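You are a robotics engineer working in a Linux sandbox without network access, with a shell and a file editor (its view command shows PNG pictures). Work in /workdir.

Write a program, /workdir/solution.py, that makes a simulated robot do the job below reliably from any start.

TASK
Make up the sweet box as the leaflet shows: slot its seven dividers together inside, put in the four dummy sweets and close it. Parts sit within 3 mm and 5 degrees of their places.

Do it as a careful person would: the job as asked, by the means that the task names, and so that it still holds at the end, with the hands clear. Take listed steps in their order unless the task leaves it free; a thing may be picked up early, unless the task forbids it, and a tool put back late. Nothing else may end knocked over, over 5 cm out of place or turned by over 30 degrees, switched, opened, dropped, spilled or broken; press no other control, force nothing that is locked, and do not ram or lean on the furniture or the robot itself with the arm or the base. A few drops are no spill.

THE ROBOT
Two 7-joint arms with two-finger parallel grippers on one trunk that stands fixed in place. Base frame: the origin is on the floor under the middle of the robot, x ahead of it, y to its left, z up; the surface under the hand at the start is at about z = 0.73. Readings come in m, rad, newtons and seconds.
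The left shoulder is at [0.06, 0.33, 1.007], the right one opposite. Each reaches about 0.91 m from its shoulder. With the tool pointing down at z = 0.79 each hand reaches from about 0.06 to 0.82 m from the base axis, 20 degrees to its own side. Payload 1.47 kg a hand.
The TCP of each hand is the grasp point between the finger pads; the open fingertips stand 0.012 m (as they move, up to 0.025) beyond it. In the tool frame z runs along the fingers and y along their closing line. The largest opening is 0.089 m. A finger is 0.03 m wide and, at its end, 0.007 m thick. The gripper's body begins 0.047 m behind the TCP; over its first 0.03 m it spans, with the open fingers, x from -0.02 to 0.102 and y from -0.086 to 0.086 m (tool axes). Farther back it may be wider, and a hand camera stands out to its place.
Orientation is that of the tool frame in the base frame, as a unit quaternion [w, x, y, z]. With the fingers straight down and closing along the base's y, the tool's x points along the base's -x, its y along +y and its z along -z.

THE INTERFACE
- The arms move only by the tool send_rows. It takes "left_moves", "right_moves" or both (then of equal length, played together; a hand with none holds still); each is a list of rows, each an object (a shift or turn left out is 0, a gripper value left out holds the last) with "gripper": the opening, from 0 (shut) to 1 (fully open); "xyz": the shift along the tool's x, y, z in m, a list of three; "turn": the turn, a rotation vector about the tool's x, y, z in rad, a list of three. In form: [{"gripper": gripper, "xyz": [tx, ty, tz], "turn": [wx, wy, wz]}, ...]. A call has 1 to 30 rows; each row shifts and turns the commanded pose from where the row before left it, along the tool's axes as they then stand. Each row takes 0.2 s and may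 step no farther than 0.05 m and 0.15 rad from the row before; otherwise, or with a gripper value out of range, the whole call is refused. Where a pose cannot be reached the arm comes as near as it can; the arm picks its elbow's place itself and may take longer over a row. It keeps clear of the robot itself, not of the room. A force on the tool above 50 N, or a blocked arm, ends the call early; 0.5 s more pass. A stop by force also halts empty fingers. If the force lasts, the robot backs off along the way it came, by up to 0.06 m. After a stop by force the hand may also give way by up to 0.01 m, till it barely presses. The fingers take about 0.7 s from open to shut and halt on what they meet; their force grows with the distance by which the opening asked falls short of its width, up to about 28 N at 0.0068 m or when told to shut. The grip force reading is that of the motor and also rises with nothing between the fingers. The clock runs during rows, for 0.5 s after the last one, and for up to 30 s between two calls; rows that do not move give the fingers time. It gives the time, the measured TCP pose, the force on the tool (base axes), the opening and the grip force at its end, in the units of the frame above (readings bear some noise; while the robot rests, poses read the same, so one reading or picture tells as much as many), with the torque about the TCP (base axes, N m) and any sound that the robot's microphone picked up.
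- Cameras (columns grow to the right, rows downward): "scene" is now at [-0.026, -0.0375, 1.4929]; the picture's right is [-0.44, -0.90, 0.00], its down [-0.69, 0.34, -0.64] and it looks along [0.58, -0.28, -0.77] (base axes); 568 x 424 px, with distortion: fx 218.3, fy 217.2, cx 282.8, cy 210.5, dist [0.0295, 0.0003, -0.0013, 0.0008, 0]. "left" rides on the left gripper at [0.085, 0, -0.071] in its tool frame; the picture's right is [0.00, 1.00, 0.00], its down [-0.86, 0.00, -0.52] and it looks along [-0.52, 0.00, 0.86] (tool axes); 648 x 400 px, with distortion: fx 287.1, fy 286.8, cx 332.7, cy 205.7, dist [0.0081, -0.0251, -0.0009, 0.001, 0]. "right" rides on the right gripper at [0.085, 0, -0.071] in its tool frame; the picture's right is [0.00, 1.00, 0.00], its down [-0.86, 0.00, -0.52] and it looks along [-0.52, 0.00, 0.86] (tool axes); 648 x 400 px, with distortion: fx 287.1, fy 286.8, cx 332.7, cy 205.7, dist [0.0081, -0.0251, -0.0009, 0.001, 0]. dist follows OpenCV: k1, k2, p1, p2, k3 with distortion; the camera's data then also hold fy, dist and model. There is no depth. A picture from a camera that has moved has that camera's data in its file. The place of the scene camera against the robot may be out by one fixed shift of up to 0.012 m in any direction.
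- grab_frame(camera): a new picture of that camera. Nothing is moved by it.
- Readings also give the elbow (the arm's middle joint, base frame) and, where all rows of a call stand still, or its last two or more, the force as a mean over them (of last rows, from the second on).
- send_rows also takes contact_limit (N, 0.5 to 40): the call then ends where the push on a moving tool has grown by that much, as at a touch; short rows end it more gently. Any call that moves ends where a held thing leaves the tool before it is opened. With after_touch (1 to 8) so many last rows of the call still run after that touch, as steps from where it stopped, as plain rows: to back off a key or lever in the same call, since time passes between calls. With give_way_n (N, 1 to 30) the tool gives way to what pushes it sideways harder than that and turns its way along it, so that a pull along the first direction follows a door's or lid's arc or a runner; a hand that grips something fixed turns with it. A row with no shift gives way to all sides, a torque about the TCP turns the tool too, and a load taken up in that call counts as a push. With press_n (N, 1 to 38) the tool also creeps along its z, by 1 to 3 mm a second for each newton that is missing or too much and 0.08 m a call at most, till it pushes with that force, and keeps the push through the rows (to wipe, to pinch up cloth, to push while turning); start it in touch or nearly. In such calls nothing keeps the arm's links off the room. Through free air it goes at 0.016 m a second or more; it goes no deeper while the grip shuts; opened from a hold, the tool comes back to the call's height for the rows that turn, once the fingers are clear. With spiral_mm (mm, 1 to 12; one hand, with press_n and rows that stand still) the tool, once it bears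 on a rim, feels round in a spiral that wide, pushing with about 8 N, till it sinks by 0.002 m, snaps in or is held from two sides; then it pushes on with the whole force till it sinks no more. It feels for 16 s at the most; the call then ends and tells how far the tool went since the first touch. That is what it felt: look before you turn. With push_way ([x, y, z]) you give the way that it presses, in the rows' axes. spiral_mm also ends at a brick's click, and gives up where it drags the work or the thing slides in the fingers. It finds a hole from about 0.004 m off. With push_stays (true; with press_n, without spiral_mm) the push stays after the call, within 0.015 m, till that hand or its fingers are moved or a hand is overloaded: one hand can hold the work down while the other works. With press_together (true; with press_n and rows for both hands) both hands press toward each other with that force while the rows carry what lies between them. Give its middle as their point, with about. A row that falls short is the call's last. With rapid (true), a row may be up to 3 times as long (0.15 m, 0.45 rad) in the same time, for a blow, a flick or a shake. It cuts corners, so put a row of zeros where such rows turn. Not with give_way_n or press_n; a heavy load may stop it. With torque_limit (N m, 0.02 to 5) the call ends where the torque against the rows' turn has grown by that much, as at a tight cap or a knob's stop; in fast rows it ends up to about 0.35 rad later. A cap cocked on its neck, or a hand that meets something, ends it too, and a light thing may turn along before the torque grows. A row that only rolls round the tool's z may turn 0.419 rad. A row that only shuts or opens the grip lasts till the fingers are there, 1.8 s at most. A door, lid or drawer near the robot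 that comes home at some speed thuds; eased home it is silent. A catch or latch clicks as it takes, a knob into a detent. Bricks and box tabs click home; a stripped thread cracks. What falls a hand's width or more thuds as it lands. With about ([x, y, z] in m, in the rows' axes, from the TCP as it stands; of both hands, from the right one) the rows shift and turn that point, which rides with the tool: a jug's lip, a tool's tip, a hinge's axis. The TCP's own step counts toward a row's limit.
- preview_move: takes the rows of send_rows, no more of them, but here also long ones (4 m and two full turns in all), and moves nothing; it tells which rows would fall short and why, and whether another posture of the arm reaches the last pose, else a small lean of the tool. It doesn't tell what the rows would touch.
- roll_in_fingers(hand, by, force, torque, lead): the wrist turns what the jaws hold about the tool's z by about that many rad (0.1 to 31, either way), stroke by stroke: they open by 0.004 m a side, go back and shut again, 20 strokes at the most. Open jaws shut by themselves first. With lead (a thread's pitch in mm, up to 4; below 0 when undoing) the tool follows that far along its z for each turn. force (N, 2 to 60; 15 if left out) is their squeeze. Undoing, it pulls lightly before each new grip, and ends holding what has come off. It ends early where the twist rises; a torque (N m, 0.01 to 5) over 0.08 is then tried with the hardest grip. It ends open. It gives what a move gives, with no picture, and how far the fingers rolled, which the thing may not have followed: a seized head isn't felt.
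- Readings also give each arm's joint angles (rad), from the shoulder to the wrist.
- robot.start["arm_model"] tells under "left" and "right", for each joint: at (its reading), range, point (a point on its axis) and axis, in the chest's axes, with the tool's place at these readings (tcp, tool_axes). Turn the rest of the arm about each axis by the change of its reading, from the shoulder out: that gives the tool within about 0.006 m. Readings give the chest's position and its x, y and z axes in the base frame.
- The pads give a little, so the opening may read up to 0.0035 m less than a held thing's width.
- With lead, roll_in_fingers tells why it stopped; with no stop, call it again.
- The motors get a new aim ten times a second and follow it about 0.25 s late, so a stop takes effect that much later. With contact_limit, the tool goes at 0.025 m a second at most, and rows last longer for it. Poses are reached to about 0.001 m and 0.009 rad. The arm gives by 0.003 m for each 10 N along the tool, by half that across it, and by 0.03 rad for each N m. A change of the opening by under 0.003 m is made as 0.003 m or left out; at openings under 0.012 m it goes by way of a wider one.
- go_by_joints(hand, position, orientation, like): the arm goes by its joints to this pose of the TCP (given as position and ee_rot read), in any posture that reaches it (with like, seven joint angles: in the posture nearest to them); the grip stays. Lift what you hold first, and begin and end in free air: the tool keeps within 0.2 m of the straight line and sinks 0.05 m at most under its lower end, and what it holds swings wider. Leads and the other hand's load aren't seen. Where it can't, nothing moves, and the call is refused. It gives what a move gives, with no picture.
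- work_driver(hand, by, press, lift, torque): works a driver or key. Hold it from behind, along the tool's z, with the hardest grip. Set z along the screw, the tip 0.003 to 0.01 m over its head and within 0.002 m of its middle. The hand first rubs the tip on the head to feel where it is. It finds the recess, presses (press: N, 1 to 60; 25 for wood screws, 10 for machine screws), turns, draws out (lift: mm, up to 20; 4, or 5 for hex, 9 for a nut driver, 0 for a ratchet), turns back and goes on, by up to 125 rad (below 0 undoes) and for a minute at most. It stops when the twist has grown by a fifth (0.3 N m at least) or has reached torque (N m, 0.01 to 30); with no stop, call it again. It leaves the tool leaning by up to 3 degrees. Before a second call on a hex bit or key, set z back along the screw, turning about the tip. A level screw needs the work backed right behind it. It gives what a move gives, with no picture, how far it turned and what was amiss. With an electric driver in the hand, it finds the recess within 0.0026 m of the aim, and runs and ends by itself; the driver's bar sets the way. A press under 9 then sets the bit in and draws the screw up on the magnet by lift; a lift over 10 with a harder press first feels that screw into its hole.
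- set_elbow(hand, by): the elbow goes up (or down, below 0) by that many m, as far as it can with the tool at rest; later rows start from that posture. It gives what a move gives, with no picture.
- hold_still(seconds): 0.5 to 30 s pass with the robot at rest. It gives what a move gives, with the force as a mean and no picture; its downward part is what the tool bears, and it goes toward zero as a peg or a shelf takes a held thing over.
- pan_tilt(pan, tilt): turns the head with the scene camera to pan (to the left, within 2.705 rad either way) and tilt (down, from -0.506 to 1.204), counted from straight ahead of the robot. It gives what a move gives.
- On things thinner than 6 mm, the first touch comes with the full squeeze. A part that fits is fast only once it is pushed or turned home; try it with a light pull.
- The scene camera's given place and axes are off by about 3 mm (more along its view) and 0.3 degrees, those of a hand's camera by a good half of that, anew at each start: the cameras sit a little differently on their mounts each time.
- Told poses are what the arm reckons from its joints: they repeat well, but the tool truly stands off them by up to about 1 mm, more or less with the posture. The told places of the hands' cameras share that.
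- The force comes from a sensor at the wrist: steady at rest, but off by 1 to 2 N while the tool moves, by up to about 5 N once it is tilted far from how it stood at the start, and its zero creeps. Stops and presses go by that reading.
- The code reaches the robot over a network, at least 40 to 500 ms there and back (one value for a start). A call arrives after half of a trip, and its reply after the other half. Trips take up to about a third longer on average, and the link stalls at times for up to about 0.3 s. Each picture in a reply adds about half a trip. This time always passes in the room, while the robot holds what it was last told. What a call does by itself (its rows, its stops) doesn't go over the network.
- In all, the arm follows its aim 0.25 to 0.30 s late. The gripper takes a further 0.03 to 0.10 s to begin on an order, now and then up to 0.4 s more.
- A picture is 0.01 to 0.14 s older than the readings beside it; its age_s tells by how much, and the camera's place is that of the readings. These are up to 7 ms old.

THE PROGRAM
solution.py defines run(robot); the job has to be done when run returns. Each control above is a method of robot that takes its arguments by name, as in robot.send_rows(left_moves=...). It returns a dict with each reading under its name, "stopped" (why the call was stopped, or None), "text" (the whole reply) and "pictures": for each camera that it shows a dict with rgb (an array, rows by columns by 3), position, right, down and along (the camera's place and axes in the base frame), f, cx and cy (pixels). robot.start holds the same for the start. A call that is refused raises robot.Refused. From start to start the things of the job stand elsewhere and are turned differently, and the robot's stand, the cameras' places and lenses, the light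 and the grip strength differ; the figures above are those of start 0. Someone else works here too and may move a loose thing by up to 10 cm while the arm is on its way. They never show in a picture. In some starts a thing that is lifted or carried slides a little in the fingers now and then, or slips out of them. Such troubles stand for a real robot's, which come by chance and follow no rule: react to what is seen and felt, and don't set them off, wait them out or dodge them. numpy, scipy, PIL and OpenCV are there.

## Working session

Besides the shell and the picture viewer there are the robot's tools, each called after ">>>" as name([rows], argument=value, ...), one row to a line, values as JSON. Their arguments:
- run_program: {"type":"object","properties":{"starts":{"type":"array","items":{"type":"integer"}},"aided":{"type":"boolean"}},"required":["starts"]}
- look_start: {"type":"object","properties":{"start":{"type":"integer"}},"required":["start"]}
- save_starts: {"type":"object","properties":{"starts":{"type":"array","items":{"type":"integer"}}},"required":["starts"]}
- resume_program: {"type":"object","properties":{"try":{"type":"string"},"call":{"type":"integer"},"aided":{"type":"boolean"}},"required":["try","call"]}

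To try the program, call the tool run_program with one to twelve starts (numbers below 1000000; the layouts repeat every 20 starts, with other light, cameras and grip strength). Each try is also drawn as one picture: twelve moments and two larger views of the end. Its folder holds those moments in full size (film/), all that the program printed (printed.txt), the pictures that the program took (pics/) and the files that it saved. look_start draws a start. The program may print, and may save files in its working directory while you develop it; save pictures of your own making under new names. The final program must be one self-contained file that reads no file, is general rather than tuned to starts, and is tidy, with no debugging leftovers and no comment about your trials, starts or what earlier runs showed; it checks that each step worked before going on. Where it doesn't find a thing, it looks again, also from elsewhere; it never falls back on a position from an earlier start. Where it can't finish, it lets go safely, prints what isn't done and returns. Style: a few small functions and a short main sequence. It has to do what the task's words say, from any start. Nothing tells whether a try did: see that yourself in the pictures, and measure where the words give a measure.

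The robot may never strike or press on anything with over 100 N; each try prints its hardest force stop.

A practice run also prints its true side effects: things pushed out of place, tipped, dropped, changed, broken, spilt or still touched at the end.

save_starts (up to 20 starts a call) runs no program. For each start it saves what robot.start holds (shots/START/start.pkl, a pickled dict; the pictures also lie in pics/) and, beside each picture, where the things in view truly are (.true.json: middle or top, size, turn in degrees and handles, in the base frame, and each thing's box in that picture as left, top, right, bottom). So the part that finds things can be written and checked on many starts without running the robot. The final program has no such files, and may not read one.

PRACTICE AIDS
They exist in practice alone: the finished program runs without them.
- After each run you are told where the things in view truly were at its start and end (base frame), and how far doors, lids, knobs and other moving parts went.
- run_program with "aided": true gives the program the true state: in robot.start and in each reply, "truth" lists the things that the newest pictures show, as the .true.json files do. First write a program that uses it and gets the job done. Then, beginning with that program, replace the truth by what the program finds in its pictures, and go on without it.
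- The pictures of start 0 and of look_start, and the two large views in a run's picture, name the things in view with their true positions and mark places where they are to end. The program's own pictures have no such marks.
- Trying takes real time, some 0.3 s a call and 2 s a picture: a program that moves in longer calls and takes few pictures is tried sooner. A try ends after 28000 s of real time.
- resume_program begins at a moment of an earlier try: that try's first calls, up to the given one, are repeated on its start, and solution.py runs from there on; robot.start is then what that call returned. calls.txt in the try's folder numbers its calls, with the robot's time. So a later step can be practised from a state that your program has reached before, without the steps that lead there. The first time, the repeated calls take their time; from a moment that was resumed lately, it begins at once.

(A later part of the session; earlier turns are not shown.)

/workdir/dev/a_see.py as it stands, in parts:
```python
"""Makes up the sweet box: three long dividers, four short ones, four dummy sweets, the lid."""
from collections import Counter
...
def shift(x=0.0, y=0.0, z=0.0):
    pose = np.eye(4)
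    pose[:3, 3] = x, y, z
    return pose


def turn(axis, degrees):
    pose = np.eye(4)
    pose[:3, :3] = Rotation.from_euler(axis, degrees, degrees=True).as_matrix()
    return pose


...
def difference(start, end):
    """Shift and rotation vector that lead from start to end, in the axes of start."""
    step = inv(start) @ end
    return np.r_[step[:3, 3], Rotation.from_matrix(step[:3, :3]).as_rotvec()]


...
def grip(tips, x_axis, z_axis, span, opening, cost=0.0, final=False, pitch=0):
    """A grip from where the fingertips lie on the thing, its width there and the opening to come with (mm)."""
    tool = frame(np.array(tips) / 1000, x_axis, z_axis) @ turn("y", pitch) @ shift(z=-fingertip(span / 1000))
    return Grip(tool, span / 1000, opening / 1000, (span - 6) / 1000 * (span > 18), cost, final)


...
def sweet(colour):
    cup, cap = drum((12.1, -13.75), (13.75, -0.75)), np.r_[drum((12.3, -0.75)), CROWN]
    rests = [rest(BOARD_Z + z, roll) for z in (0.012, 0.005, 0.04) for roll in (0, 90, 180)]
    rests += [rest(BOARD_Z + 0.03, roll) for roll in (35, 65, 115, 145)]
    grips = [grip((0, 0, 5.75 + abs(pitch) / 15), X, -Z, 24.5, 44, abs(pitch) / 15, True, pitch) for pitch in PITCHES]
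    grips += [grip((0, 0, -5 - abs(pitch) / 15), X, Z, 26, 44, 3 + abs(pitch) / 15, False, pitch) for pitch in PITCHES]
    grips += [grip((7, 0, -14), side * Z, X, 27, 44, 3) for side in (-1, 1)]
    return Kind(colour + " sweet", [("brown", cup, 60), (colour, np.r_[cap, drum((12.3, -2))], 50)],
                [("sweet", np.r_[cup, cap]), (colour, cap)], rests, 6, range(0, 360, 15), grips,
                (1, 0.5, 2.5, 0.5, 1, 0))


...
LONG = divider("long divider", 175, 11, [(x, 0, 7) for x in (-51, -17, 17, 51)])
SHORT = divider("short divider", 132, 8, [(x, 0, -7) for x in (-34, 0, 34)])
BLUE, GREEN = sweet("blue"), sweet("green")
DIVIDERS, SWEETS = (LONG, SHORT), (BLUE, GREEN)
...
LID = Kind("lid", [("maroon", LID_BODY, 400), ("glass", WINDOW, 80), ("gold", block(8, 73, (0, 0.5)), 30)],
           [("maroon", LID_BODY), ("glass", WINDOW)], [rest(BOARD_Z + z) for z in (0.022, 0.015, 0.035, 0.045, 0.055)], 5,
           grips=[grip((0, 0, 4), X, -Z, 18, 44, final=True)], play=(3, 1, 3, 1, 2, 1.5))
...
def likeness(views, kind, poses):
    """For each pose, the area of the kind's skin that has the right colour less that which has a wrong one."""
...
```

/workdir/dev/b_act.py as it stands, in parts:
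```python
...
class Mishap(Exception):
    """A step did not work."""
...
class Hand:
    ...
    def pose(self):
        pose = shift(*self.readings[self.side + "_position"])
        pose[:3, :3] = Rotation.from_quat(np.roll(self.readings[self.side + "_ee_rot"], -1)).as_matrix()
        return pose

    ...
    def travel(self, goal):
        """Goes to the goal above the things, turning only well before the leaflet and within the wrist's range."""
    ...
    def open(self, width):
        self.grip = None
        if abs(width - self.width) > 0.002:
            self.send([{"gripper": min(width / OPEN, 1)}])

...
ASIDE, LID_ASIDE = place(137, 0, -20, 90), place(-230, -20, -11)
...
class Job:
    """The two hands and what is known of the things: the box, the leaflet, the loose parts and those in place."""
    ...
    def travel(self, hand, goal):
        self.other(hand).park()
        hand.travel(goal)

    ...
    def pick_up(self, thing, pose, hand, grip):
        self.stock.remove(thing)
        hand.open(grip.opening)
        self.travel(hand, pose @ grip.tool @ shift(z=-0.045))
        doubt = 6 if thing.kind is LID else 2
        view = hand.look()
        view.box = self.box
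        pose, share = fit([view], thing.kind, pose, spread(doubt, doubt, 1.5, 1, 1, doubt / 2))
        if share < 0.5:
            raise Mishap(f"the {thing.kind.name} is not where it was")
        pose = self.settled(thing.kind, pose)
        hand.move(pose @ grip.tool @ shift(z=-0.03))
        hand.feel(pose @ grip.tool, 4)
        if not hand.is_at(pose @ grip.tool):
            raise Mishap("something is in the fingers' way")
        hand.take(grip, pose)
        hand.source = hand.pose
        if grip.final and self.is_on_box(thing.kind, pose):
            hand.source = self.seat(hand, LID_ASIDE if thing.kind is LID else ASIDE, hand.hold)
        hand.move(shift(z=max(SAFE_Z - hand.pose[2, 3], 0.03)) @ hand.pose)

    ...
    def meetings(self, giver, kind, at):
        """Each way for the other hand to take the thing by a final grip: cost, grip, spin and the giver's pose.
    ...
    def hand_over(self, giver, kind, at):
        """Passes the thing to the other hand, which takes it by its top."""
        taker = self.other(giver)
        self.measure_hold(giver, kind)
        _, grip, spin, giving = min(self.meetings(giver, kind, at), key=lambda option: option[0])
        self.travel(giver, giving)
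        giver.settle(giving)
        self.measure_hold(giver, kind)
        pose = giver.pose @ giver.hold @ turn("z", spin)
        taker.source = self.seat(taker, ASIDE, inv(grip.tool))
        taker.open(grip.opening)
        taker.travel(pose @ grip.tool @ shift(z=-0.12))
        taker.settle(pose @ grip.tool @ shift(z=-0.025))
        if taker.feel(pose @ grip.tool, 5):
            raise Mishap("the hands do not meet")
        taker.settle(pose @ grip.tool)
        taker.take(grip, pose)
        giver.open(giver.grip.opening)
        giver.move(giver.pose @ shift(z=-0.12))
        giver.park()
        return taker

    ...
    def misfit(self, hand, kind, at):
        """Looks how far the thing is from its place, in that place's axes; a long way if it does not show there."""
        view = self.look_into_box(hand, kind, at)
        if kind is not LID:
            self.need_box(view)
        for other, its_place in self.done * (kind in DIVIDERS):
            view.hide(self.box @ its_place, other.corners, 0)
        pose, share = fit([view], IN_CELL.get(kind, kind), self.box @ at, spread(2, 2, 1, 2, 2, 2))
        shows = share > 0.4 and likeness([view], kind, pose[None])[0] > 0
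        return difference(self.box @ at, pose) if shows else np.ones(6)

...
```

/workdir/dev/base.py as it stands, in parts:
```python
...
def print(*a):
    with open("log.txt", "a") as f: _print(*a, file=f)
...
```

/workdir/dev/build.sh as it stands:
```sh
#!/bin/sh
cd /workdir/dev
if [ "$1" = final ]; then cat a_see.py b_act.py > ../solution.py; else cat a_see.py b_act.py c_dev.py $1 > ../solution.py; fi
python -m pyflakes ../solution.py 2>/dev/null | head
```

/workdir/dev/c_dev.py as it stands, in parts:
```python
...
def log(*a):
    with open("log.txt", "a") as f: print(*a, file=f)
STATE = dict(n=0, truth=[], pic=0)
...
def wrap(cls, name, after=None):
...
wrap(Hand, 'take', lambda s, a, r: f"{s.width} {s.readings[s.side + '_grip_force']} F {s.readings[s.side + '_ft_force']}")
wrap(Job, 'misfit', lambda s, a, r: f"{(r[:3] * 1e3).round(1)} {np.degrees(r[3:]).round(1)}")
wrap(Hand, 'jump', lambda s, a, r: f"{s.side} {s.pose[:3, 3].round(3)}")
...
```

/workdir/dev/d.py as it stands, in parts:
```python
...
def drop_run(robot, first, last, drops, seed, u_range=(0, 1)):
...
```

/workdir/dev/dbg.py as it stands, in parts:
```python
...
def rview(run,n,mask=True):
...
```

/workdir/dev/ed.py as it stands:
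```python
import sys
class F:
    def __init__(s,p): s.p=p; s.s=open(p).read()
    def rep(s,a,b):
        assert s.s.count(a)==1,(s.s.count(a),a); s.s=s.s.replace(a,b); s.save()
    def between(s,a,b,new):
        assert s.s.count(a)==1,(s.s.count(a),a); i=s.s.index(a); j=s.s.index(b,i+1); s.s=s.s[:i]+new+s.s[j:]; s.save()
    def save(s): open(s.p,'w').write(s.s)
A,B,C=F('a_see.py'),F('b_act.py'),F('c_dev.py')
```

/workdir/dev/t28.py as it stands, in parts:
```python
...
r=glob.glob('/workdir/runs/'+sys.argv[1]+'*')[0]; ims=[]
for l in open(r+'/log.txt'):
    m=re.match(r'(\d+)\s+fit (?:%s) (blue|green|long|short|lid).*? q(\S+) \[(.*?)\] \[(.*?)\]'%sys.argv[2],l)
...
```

View /workdir/view/a.png

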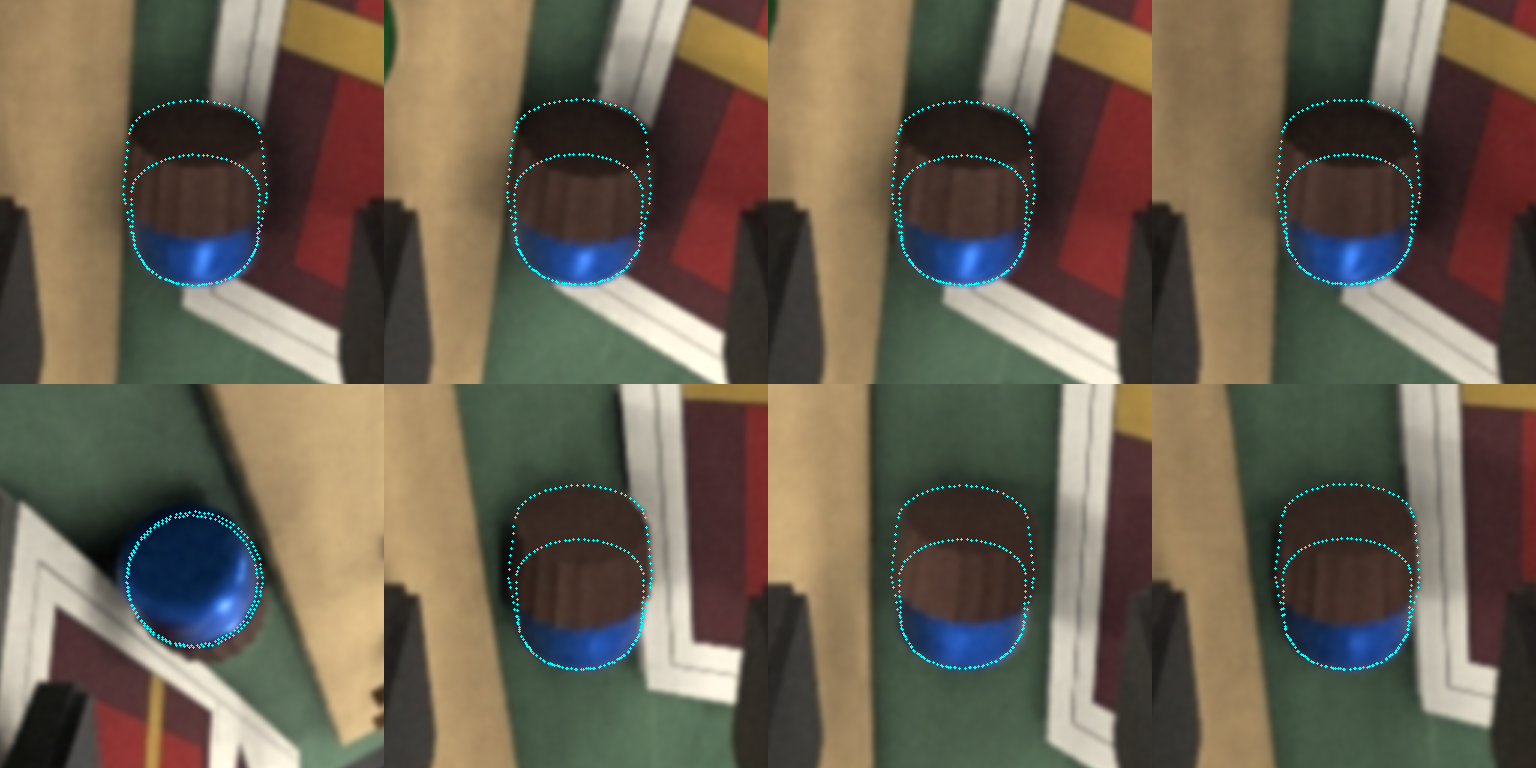

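```bash
cd /workdir/dev; cat > t29.py <<'EOF'
from dbg import *
import re,os,sys
K={'blue':BLUE,'green':GREEN,'long':LONG,'short':SHORT,'lid':LID}
res={}
for r in sorted(glob.glob('/workdir/runs/0[1-4]*')):
  if not os.path.exists(r+'/log.txt') or int(os.path.basename(r)[:3])<17: continue
  for l in open(r+'/log.txt'):
    m=re.match(r'(\d+)\s+fit (pick_up|measure_hold) (blue|green|long|short|lid).*? q(\S+) \[(.*?)\] \[(.*?)\].*err \[(.*?)\]',l)
    if not m: continue
    try: v,d=rview(os.path.basename(r),int(m[1]))
    except Exception as e: continue
    P=shift(*map(float,m[5].split())); P[:3,:3]=Rotation.from_euler('ZYX',list(map(float,m[6].split())),degrees=True).as_matrix()
    k=K[m[3]]; e=norm(list(map(float,m[7].split())))
    b=[t for t in d['truth'] if t['name']=='sweet box']
    if b and k is not LID: v.box=shift(*b[0]['centre'][:2],.772)@turn('z',b[0]['yaw'])
    L=likeness([v],k,P[None])[0]/sum(norm(n,axis=1).sum() for _,_,n in k.patches)
    res.setdefault((m[2],m[3].replace('green','blue'),e<6),[]).append((float(m[4]),round(L,3),round(e,1),os.path.basename(r),m[1]))
for k,a in sorted(res.items()):
    print(k,len(a)); 
    if k[2]: print('  lowq',sorted(a)[:4]); print('  lowL',sorted(a,key=lambda x:x[1])[:4])
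    else: print('  ',sorted(a)[::-1][:8])
EOF
python t29.py
```

```text
('measure_hold', 'blue', np.False_) 1
   [(1.0, np.float64(0.097), np.float64(6.0), '017_start8', '279')]
('measure_hold', 'blue', np.True_) 66
  lowq [(0.83, np.float64(0.093), np.float64(4.2), '037_start26', '351'), (0.84, np.float64(0.127), np.float64(1.0), '032_start19', '401'), (0.91, np.float64(0.095), np.float64(5.4), '037_start26', '365'), (0.94, np.float64(0.128), np.float64(1.2), '032_start7', '406')]
  lowL [(0.98, np.float64(0.089), np.float64(5.9), '017_start8', '564'), (0.83, np.float64(0.093), np.float64(4.2), '037_start26', '351'), (1.0, np.float64(0.095), np.float64(4.6), '017_start2', '351'), (0.91, np.float64(0.095), np.float64(5.4), '037_start26', '365')]
('measure_hold', 'lid', np.True_) 12
  lowq [(0.9, np.float64(0.179), np.float64(0.4), '018_start9', '404'), (0.9, np.float64(0.184), np.float64(1.0), '032_start19', '455'), (0.9, np.float64(0.188), np.float64(1.3), '040_start26', '264'), (0.91, np.float64(0.182), np.float64(0.8), '018_start29', '491')]
  lowL [(0.9, np.float64(0.179), np.float64(0.4), '018_start9', '404'), (0.93, np.float64(0.181), np.float64(1.8), '017_start8', '659'), (0.91, np.float64(0.182), np.float64(0.8), '018_start29', '491'), (0.9, np.float64(0.184), np.float64(1.0), '032_start19', '455')]
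('measure_hold', 'long', np.False_) 1
   [(0.02, np.float64(-0.183), np.float64(180.9), '021_start10', '403')]
('measure_hold', 'long', np.True_) 60
  lowq [(0.67, np.float64(0.172), np.float64(1.1), '026_start10', '66'), (0.71, np.float64(0.253), np.float64(1.3), '021_start10', '395'), (0.75, np.float64(0.291), np.float64(0.9), '019_start4', '487'), (0.79, np.float64(0.29), np.float64(0.9), '021_start11', '159')]
  lowL [(1.0, np.float64(0.001), np.float64(4.0), '019_start4', '370'), (0.93, np.float64(0.001), np.float64(1.2), '021_start10', '473'), (1.0, np.float64(0.001), np.float64(0.9), '021_start4', '185'), (0.97, np.float64(0.001), np.float64(0.5), '032_start7', '111')]
('measure_hold', 'short', np.True_) 103
  lowq [(0.53, np.float64(0.301), np.float64(2.5), '027_start10', '363'), (0.6, np.float64(0.003), np.float64(0.9), '021_start4', '765'), (0.62, np.float64(0.009), np.float64(1.9), '032_start26', '202'), (0.63, np.float64(0.002), np.float64(0.2), '021_start4', '312')]
  lowL [(0.76, np.float64(-0.006), np.float64(1.0), '021_start4', '440'), (0.67, np.float64(-0.002), np.float64(0.9), '021_start4', '656'), (0.68, np.float64(0.0), np.float64(0.7), '021_start4', '472'), (0.76, np.float64(0.001), np.float64(0.3), '021_start4', '449')]
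('pick_up', 'blue', np.False_) 6
   [(0.53, np.float64(0.103), np.float64(11.2), '018_start38', '946'), (0.52, np.float64(0.099), np.float64(11.8), '018_start38', '835'), (0.48, np.float64(0.026), np.float64(6.8), '036_start26', '72'), (0.39, np.float64(0.054), np.float64(6.1), '018_start38', '1031'), (0.31, np.float64(0.017), np.float64(7.7), '037_start26', '291'), (0.0, np.float64(-0.211), np.float64(77.4), '018_start38', '383')]
('pick_up', 'blue', np.True_) 97
  lowq [(0.21, np.float64(0.097), np.float64(3.8), '034_start26', '95'), (0.24, np.float64(0.054), np.float64(2.7), '037_start26', '267'), (0.24, np.float64(0.074), np.float64(4.3), '034_start26', '71'), (0.27, np.float64(0.107), np.float64(4.3), '034_start26', '143')]
  lowL [(0.39, np.float64(0.017), np.float64(4.3), '037_start26', '315'), (0.43, np.float64(0.051), np.float64(2.4), '038_start26', '138'), (0.34, np.float64(0.053), np.float64(2.7), '034_start26', '353'), (0.24, np.float64(0.054), np.float64(2.7), '037_start26', '267')]
('pick_up', 'lid', np.True_) 16
  lowq [(0.92, np.float64(0.237), np.float64(0.8), '032_start19', '446'), (0.92, np.float64(0.241), np.float64(1.6), '017_start8', '650'), (0.92, np.float64(0.246), np.float64(0.9), '042_start26', '67'), (0.93, np.float64(0.235), np.float64(0.3), '017_start2', '400')]
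  lowL [(0.93, np.float64(0.235), np.float64(0.3), '017_start2', '400'), (0.93, np.float64(0.235), np.float64(0.4), '039_start26', '201'), (0.93, np.float64(0.235), np.float64(0.4), '041_start26', '201'), (0.95, np.float64(0.236), np.float64(0.3), '032_start26', '381')]
('pick_up', 'long', np.False_) 3
   [(0.77, np.float64(0.027), np.float64(121.0), '019_start4', '574'), (0.11, np.float64(-0.013), np.float64(27.5), '019_start4', '88'), (0.09, np.float64(-0.015), np.float64(30.4), '019_start4', '550')]
('pick_up', 'long', np.True_) 85
  lowq [(0.71, np.float64(0.024), np.float64(0.9), '019_start5', '693'), (0.77, np.float64(0.361), np.float64(2.1), '019_start3', '73'), (0.78, np.float64(0.365), np.float64(1.6), '021_start11', '139'), (0.79, np.float64(0.021), np.float64(0.6), '017_start2', '65')]
  lowL [(0.82, np.float64(0.008), np.float64(0.3), '021_start4', '114'), (1.0, np.float64(0.01), np.float64(1.4), '019_start5', '432'), (1.0, np.float64(0.011), np.float64(0.3), '021_start3', '136'), (0.93, np.float64(0.014), np.float64(5.2), '019_start4', '435')]
('pick_up', 'short', np.False_) 2
   [(0.44, np.float64(0.028), np.float64(14.9), '021_start10', '796'), (0.43, np.float64(0.028), np.float64(15.6), '021_start10', '773')]
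('pick_up', 'short', np.True_) 86
  lowq [(0.5, np.float64(0.34), np.float64(2.6), '021_start4', '614'), (0.51, np.float64(0.353), np.float64(0.6), '021_start4', '526'), (0.6, np.float64(0.352), np.float64(2.0), '021_start3', '444'), (0.63, np.float64(0.352), np.float64(2.4), '021_start4', '245')]
  lowL [(0.83, np.float64(0.001), np.float64(0.7), '021_start4', '411'), (0.72, np.float64(0.015), np.float64(1.4), '021_start11', '446'), (0.88, np.float64(0.02), np.float64(0.7), '018_start38', '257'), (0.91, np.float64(0.021), np.float64(0.8), '018_start7', '157')]
```

```bash
cd /workdir/dev; python - <<'EOF'
from ed import *
B.rep("""        shows = share > 0.4 and likeness([view], kind, pose[None])[0] > 0
        return difference(self.box @ at, pose) if shows else np.ones(6)""","""        return difference(self.box @ at, pose) if share > 0.55 else np.ones(6)""")
B.rep("""        if share < 0.5:
            raise Mishap(f"the {thing.kind.name} is not where it was")""","""        if share < 0.35:
            raise Mishap(f"the {thing.kind.name} is not where it was")""")
A.rep("""    grips += [grip((7, 0, -14), side * Z, X, 27, 44, 3) for side in (-1, 1)]
""","""    grips += [grip((7, 0, -14), side * Z, X, 27, 44, 3) for side in (-1, 1)]
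    grips += [grip((4, y, 0), side * Y, X, 27.5, 44, 7) for side in (-1, 1) for y in (-7, 7)]
""")
B.rep("""        _, grip, spin, giving = min(self.meetings(giver, kind, at), key=lambda option: option[0])
""","""        cost, grip, spin, giving = min(self.meetings(giver, kind, at), key=lambda option: option[0])
        if kind in SWEETS and cost > 24:
            giver.source = shift(*(self.box @ ASIDE - giver.source @ giver.hold)[:3, 3]) @ giver.source
            raise Mishap(f"the {kind.name} has to be taken anew in the open")
""")
C.rep("""wrap(Job, 'misfit'""","""_meet = Job.meetings
def _meetings(s, *a):
    r = list(_meet(s, *a)); log(STATE['n'], '  meeting cost %.1f' % min(o[0] for o in r)); return r
Job.meetings = _meetings
wrap(Job, 'misfit'""")
EOF
cat t21.py | head -30; sed -n 1,5p ../runs/043_start26/calls.txt; grep -n "" ../runs/043_start26/calls.txt | sed -n '395,405p' | cut -c1-150
```

```text
import json,numpy as np,time
exec(open('a_see.py').read()); exec(open('b_act.py').read())
np.set_printoptions(suppress=True,precision=2,linewidth=160)
class R: start={}
job=Job(R); job.box=shift(.365,-.105,.772)@turn('z',90)
for kind,at,gs in ((SHORT,STEPS[3][1],[(r,pinches(SHORT,turn('x',r))[k]) for r in (90,-90,60,-60,30,120,-150) for k in (0,)]+[(0,SHORT.grips[2])]),(BLUE,STEPS[7][1],[(0,g) for g in BLUE.grips if not g.final])):
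  for r,g in gs:
    for h in job.hands:
        h.readings[h.side+'_gripper_width']=g.span; h.hold=inv(g.tool); t=time.time()
        c,gr,spin,giving=min(job.meetings(h,kind,at),key=lambda o:o[0]); tk=giving@h.hold@turn('z',spin)@gr.tool; o=job.other(h)
        print(kind.name,r,h.side,'%.1f'%c,kind.grips.index(gr),'G z',giving[:3,2],'y',giving[2,1].round(2),'tw %.0f'%h.twist(giving),'T z',tk[:3,2],'x',tk[:3,0],'tw %.0f s %.1f'%(o.twist(tk),o.strain(tk)),'%.1fs'%(time.time()-t))
1 2.1 s go_by_joints
2 4.5 s go_by_joints
3 4.7 s grab_frame
4 11.4 s send_rows
5 12.4 s send_rows
395:395 573.4 s send_rows
396:396 574.4 s send_rows
397:397 577.1 s send_rows
398:398 578.3 s send_rows
399:399 579.3 s send_rows
400:400 580.7 s send_rows
401:401 581.8 s send_rows
402:402 583.2 s send_rows
403:403 584.2 s send_rows
404:404 584.5 s grab_frame
405:405 586.1 s send_rows
```

```bash
cd /workdir/dev; python t21.py | cut -c1-150; grep -E "^1(2[5-9]|3|4|5[0-6])" ../runs/043_start26/log.txt | grep -E "put_in|misfit|take_stock" | cut -c1-100
```

```text
short divider 90 left 4.6 0 G z [-0.  0. -1.] y 0.0 tw 194 T z [ 0.34  0.94 -0.  ] x [-0.88  0.32 -0.34] tw 25 s 3.0 0.0s
short divider 90 right 3.3 0 G z [ 0. -0. -1.] y 0.0 tw 69 T z [-0.34 -0.94 -0.  ] x [ 0.88 -0.32 -0.34] tw 181 s 2.7 0.0s
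short divider -90 left 3.6 0 G z [-0. -0. -1.] y -0.0 tw 59 T z [-0.34  0.94 -0.  ] x [ 0.88  0.32 -0.34] tw 195 s 2.9 0.0s
short divider -90 right 6.7 1 G z [ 0.42  0.31 -0.85] y 0.15 tw 177 T z [ 0.76 -0.63  0.15] x [-0.32 -0.56 -0.76] tw 34 s 3.7 0.0s
short divider 60 left 2.0 1 G z [-0.09 -0.51 -0.85] y 0.52 tw 187 T z [ 0.26  0.45 -0.85] x [-0.96 -0.01 -0.29] tw 38 s 0.1 0.0s
short divider 60 right 2.2 1 G z [ 0.09  0.51 -0.85] y 0.52 tw 49 T z [-0.26 -0.45 -0.85] x [ 0.96  0.01 -0.29] tw 201 s 1.1 0.0s
short divider -60 left 2.5 1 G z [ 0.09 -0.51 -0.85] y -0.52 tw 33 T z [-0.26  0.45 -0.85] x [ 0.96 -0.01 -0.29] tw 214 s 1.3 0.0s
short divider -60 right 2.3 1 G z [-0.09  0.51 -0.85] y -0.52 tw 200 T z [ 0.26 -0.45 -0.85] x [-0.96  0.01 -0.29] tw 22 s 0.2 0.0s
short divider 30 left 3.5 1 G z [ 0.05 -0.34 -0.94] y 0.35 tw 212 T z [ 0.26  0.23 -0.94] x [-0.91 -0.27 -0.32] tw 31 s 0.0 0.0s
short divider 30 right 3.7 1 G z [-0.05  0.34 -0.94] y 0.35 tw 30 T z [-0.26 -0.23 -0.94] x [ 0.91  0.27 -0.32] tw 221 s 1.5 0.0s
short divider 120 left 2.3 0 G z [-0.37 -0.78 -0.51] y 0.86 tw 162 T z [ 0.21  0.83 -0.51] x [-0.97  0.14 -0.17] tw 29 s 0.6 0.0s
short divider 120 right 2.1 0 G z [ 0.09  0.86 -0.51] y 0.86 tw 31 T z [ 0.09 -0.86 -0.51] x [-0.96 -0.2   0.17] tw 23 s 0.8 0.0s
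short divider -150 left 2.7 0 G z [-0.08 -0.95 -0.29] y -0.65 tw 44 T z [-0.08  0.95 -0.29] x [-0.63  0.18  0.76] tw 65 s 1.0 0.0s
short divider -150 right 3.2 0 G z [ 0.08  0.95 -0.29] y -0.65 tw 157 T z [ 0.08 -0.95 -0.29] x [ 0.63 -0.18  0.76] tw 134 s 1.2 0.0s
short divider 0 left 4.1 0 G z [ 0. -1.  0.] y 0.0 tw 89 T z [ 0.  1. -0.] x [0. 0. 1.] tw 107 s 2.1 0.0s
short divider 0 right 4.1 0 G z [0. 1. 0.] y 0.0 tw 107 T z [ 0. -1. -0.] x [-0. -0.  1.] tw 89 s 2.0 0.0s
blue sweet 0 left 4.1 0 G z [-0.34 -0.94  0.  ] y 0.0 tw 71 T z [ 0.34  0.94 -0.  ] x [-0.81  0.3   0.5 ] tw 74 s 2.0 1.1s
blue sweet 0 right 4.1 0 G z [0. 1. 0.] y 0.71 tw 62 T z [ 0. -1. -0.] x [-0.26 -0.    0.97] tw 74 s 2.0 1.1s
blue sweet 0 left 3.1 0 G z [-0.34 -0.93 -0.13] y 0.0 tw 71 T z [ 0.34  0.93 -0.13] x [-0.79  0.36  0.5 ] tw 75 s 1.6 1.1s
blue sweet 0 right 3.1 0 G z [ 0.    0.99 -0.13] y 0.0 tw 107 T z [ 0.   -0.99 -0.13] x [-0.26 -0.13  0.96] tw 74 s 1.5 1.1s
blue sweet 0 left 4.6 0 G z [-0.22 -0.98  0.  ] y 1.0 tw 167 T z [ 0.46  0.89 -0.  ] x [-0.86  0.45  0.26] tw 72 s 2.1 1.1s
blue sweet 0 right 4.3 1 G z [ 0.22  0.97 -0.13] y 0.99 tw 34 T z [-0.45 -0.88 -0.13] x [-0.09 -0.1   0.99] tw 63 s 1.5 1.1s
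blue sweet 0 left 2.3 0 G z [-0.33 -0.91 -0.26] y 0.0 tw 72 T z [ 0.33  0.91 -0.26] x [-0.88  0.39  0.25] tw 61 s 1.1 1.1s
blue sweet 0 right 2.3 0 G z [ 0.    0.97 -0.26] y 0.0 tw 108 T z [ 0.   -0.97 -0.26] x [-0.5  -0.22  0.84] tw 60 s 1.1 1.1s
blue sweet 0 left 4.1 0 G z [-0.16 -0.97 -0.18] y 0.71 tw 215 T z [ 0.5   0.85 -0.18] x [-0.86  0.51 -0.02] tw 63 s 1.4 1.1s
blue sweet 0 right 4.6 3 G z [ 0.11  0.96 -0.27] y 0.96 tw 26 T z [-0.53 -0.8  -0.27] x [-0.27 -0.15  0.95] tw 53 s 1.1 1.1s
blue sweet 0 left 3.1 0 G z [ 0.23 -0.84 -0.5 ] y 0.71 tw 238 T z [ 0.71  0.49 -0.5 ] x [-0.66  0.24 -0.71] tw 55 s 0.5 1.1s
blue sweet 0 right 3.9 0 G z [-0.24  0.66 -0.71] y 0.0 tw 275 T z [ 0.24 -0.66 -0.71] x [-0.69 -0.63  0.35] tw 65 s 0.2 1.1s
blue sweet 0 left 1.8 2 G z [ 0.   -0.79 -0.61] y 0.0 tw 98 T z [ 0.    0.79 -0.61] x [0.   0.61 0.79] tw 114 s 0.4 1.1s
blue sweet 0 right 1.8 2 G z [ 0.    0.79 -0.61] y 0.0 tw 114 T z [ 0.   -0.79 -0.61] x [-0.   -0.61  0.79] tw 98 s 0.4 1.0s
blue sweet 0 left 6.8 0 G z [-0. -0. -1.] y -0.0 tw 56 T z [-0.34  0.94 -0.  ] x [ 0.47  0.17 -0.87] tw 235 s 3.9 1.0s
blue sweet 0 right 8.5 2 G z [ 0.48  0.28 -0.83] y 0.02 tw 200 T z [ 0.48 -0.83  0.28] x [-0.2   0.2   0.96] tw 125 s 3.4 1.2s
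blue sweet 0 left 6.7 2 G z [ 0.1  -0.09 -0.99] y -0.12 tw 57 T z [-0.28  0.95  0.12] x [0.46 0.03 0.89] tw 116 s 2.6 1.2s
blue sweet 0 right 7.5 2 G z [ 0.3   0.33 -0.9 ] y 0.07 tw 168 T z [ 0.67 -0.71  0.21] x [-0.69 -0.5   0.52] tw 97 s 3.3 1.2s
blue sweet 0 left 7.2 2 G z [ 0.3  -0.33 -0.9 ] y -0.07 tw 153 T z [0.67 0.71 0.21] x [-0.69  0.5   0.52] tw 121 s 3.1 1.2s
blue sweet 0 right 6.7 2 G z [ 0.1   0.09 -0.99] y 0.12 tw 69 T z [-0.28 -0.95  0.12] x [ 0.46 -0.03  0.89] tw 101 s 2.6 1.2s
blue sweet 0 left 8.4 2 G z [ 0.48 -0.28 -0.83] y -0.02 tw 186 T z [0.48 0.83 0.28] x [-0.2  -0.2   0.96] tw 149 s 3.6 1.3s
blue sweet 0 right 6.4 0 G z [ 0. -0. -1.] y 0.0 tw 66 T z [-0.34 -0.94 -0.  ] x [ 0.47 -0.17 -0.87] tw 221 s 3.5 1.2s
156    fit misfit blue crown q1.00 [ 0.4488 -0.1359  0.7553] [-180.    -0.9    0. ] d [-1.3 -1.4 -0.
156   misfit [-1.3 -1.4 -0.8] [ 0.  -0.9 -0.1]
156 put_in blue sweet
```

```bash
cd /workdir/dev; python - <<'EOF'
from ed import *
B.between("        cost, grip, spin, giving = min(self.meetings","        self.travel(giver, giving)","""        if kind in SWEETS and abs(giver.hold[1, 2]) > 0.9:
            giver.source = shift(*(self.box @ ASIDE - giver.source @ giver.hold)[:3, 3]) @ giver.source
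            raise Mishap(f"a finger covers the {kind.name}'s top: it has to be taken anew in the open")
        _, grip, spin, giving = min(self.meetings(giver, kind, at), key=lambda option: option[0])
""")
EOF
cat > d1.py <<'EOF'
TRIES = 8
def run(robot): drop_run(robot, 8, 11, 0, 11, (0.0, 0.45))
EOF
cat d_drop.py d1.py > d.py; ./build.sh d.py
```

```text
(no output)
```

>>> resume_program(try="043_start26", call=404, aided=true)

```text
start 26: the program ran to its end; ended at 886 s after 209 calls; force stops 0; side effects: none; picture: runs/044_start26/film.png
truly, at the start (base frame, m): long divider middle [0.428, 0.13, 0.751], turned -90.0 degrees; long divider middle [0.536, 0.13, 0.751], turned -90.0 degrees; long divider middle [0.608, 0.13, 0.751], turned -90.0 degrees; short divider middle [0.392, 0.13, 0.751], turned -90.0 degrees; short divider middle [0.464, 0.13, 0.751], turned -90.0 degrees; short divider middle [0.5, 0.13, 0.751], turned -90.0 degrees; short divider middle [0.572, 0.13, 0.751], turned -90.0 degrees; green dummy sweet middle [0.6, -0.015, 0.753], turned 90.0 degrees; blue dummy sweet middle [0.625, -0.251, 0.753], turned -118.0 degrees; green dummy sweet middle [0.6, -0.135, 0.753], turned 90.0 degrees; blue dummy sweet middle [0.631, -0.092, 0.753], turned 164.0 degrees; window lid middle [0.43, -0.361, 0.758], turned 21.0 degrees; sweet box middle [0.465, -0.105, 0.755], turned -90.0 degrees; divider board middle [0.5, -0.105, 0.739], turned -90.0 degrees; sweet box leaflet middle [0.762, -0.037, 0.863], turned -91.0 degrees
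truly, at the end (base frame, m): long divider middle [0.431, -0.102, 0.754], turned -90.0 degrees; long divider middle [0.465, -0.102, 0.754], turned -90.0 degrees; long divider middle [0.499, -0.101, 0.754], turned -90.0 degrees; short divider middle [0.465, -0.051, 0.754], turned -179.0 degrees; short divider middle [0.466, -0.152, 0.754], turned -179.0 degrees; short divider middle [0.465, -0.084, 0.754], turned -179.0 degrees; short divider middle [0.465, -0.118, 0.754], turned -179.0 degrees; green dummy sweet middle [0.482, -0.136, 0.756], turned 106.0 degrees; blue dummy sweet middle [0.481, -0.068, 0.756], turned 77.0 degrees; green dummy sweet middle [0.447, -0.068, 0.756], turned 117.0 degrees; blue dummy sweet middle [0.449, -0.134, 0.756], turned -160.0 degrees; window lid middle [0.43, -0.361, 0.758], turned 21.0 degrees
57 mishap hand_over a finger covers the blue sweet's top: it has to be taken anew in the o
```

```bash
cd /workdir/dev; python summ.py 044; grep -E "choose|pick_up|feel|survey|look_over blue|meeting" ../runs/044_start26/log.txt | cut -c1-210 | head -50
```

```text
044_start26  | B:RH <57 hand_over a finger covers the blue sweet's top: it has to be> | B:(-0.,0.)LH 8(-0.4,0.7) | G:R 4(-0.1,2.3) C(-0.2,0.6) | G:R 4(-0.1,0.) END 209
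33    fit survey green sweet q0.94 [ 0.5999 -0.1347  0.7519] [-175.1    0.1    0.8] d [ 0.3 -1.1  0.9] [ 0.8  0.1 -1. ] err [-0.1  0.3 -1.1] T yaw 90.0 tilt 0
33    fit survey green sweet q0.91 [ 0.5995 -0.0142  0.7522] [-76.   -0.2  -0.2] d [-0.9 -1.   1.2] [-0.2 -0.2  0.2] err [ 0.5  0.8 -0.8] T yaw 90.0 tilt 0
33    fit survey blue sweet q0.58 [ 0.6551 -0.1981  0.7454] [-136.5    0.2   -0.2] d [-3.5 -2.1 -5.6] [-0.2  0.2  0.2] err [ 0.1 -2.1 -1.6] T yaw 0.0 tilt 81
33    fit survey blue sweet q0.65 [ 0.6548 -0.1951  0.748 ] [  6.9 -22.6  84.5] d [-0.7 -1.  -0.9] [-6.2 -3.6  1.1] err [-0.2  0.9  1. ] T yaw 0.0 tilt 81
45    fit survey blue sweet q0.52 [ 0.6552 -0.1961  0.7475] [-105.8    0.8    0.6] d [-4.5 -1.3 -3.5] [ 0.6  0.8 -0.3] err [ 0.2 -0.1  0.5] T yaw 0.0 tilt 81
45    fit survey blue sweet q0.66 [ 0.6554 -0.1957  0.7474] [ 3.  -8.  80.2] d [-0.4  0.2 -1.8] [-6.1 -0.2  0.4] err [0.4 0.3 0.4] T yaw 0.0 tilt 81
45   choose ('right', array([ 0.655, -0.196,  0.747]), array([-124. ,   78.1,  -35.1]), 'grip', 12, 'crowd 0.0', 'twist 15 strain 0.14')
45 pick_up right
50    fit pick_up blue sweet q0.72 [ 0.6561 -0.1967  0.745 ] [-125.1   78.4  -36.5] d [2.4 1.  0.6] [-0.3  0.4 -0. ] err [ 1.1 -0.7 -2. ] T yaw 0.0 tilt 81
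52   feel False left [-0.8 -0.2 -0. ] z 0.7664 F [-0.5, -0.8, 1.1] M [0.13, -0.02, 0.02]
62   feel True left [0.1 0.3 1.7] z 0.7718 F [-0.2, -0.6, 1.1] M [0.13, -0.07, 0.01]
83    fit survey blue sweet q0.40 [0.4661 0.0319 0.7462] [-111.8    1.7    1. ] d [-1.2  1.1 -4.8] [ 1.   1.7 -0.1] err [ 2.1 -1.1 -5.8] T yaw 3.0 tilt 84
83    fit survey blue sweet q0.96 [0.4648 0.0345 0.7513] [  4.6 -37.5  85.7] d [-0.1  0.3  0.2] [-17.2   0.7  -1.5] err [ 0.8  1.5 -0.7] T yaw 3.0 tilt 84
83   choose ('left', array([0.465, 0.035, 0.751]), array([-21.7,  81.7,  66. ]), 'grip', 11, 'crowd 0.0', 'twist 128 strain 0.17')
83 pick_up left
88    fit pick_up blue sweet q1.00 [0.4646 0.0343 0.7527] [-24.5  81.4  62.7] d [-1.4  0.   0.3] [-0.6 -0.5  0.1] err [0.6 1.3 0.7] T yaw 3.0 tilt 84
90   feel False left [ 1.2 -0.  -0.1] z 0.7693 F [-0.3, 0.1, -1.3] M [-0.03, -0.05, -0.01]
95   meeting cost 1.8
116   feel False left [-0.2  0.8  0.3] z 0.9202 F [0.0, -1.4, 0.0] M [0.13, 0.0, 0.0]
133   feel True left [-3.1  1.1 10.7] z 0.7941 F [-0.3, -1.6, 1.4] M [0.15, -0.12, -0.05]
140   choose ('right', array([ 0.601, -0.014,  0.753]), array([164.1,   0. ,   0. ]), 'grip', 0, 'crowd 0.0', 'twist 46 strain 0.01')
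140 pick_up right
145    fit pick_up green sweet q0.98 [ 0.5998 -0.0143  0.7531] [164.    0.2  -0.1] d [0.9 0.7 0.4] [-0.1  0.2 -0.1] err [0.8 0.7 0.1] T yaw 90.0 tilt 0
147   feel False left [-0.1 -0.1  0.4] z 0.7839 F [0.2, -1.4, 0.7] M [0.22, 0.03, 0.02]
158   feel True left [0.1 0.7 7.2] z 0.7914 F [-0.1, -1.4, 2.0] M [0.2, 0.03, 0.02]
170   feel True left [ 0.8 -0.7  3.6] z 0.7907 F [0.4, -1.3, 1.3] M [0.18, 0.04, 0.02]
178   choose ('right', array([ 0.6  , -0.134,  0.753]), array([154.5,   0. ,   0. ]), 'grip', 0, 'crowd 0.0', 'twist 45 strain 0.01')
178 pick_up right
183    fit pick_up green sweet q0.96 [ 0.6    -0.1343  0.7528] [154.7   0.   -0.1] d [-0.1 -0.   0.1] [-0.1  0.   0.1] err [ 0.   0.7 -0.2] T yaw 90.0 tilt 0
185   feel False left [-0.5  0.1  0.3] z 0.7838 F [0.3, -1.1, 1.0] M [0.17, 0.04, 0.02]
198   feel True left [0.6 0.2 7.2] z 0.7913 F [0.5, -1.3, 1.4] M [0.2, 0.06, 0.02]
```

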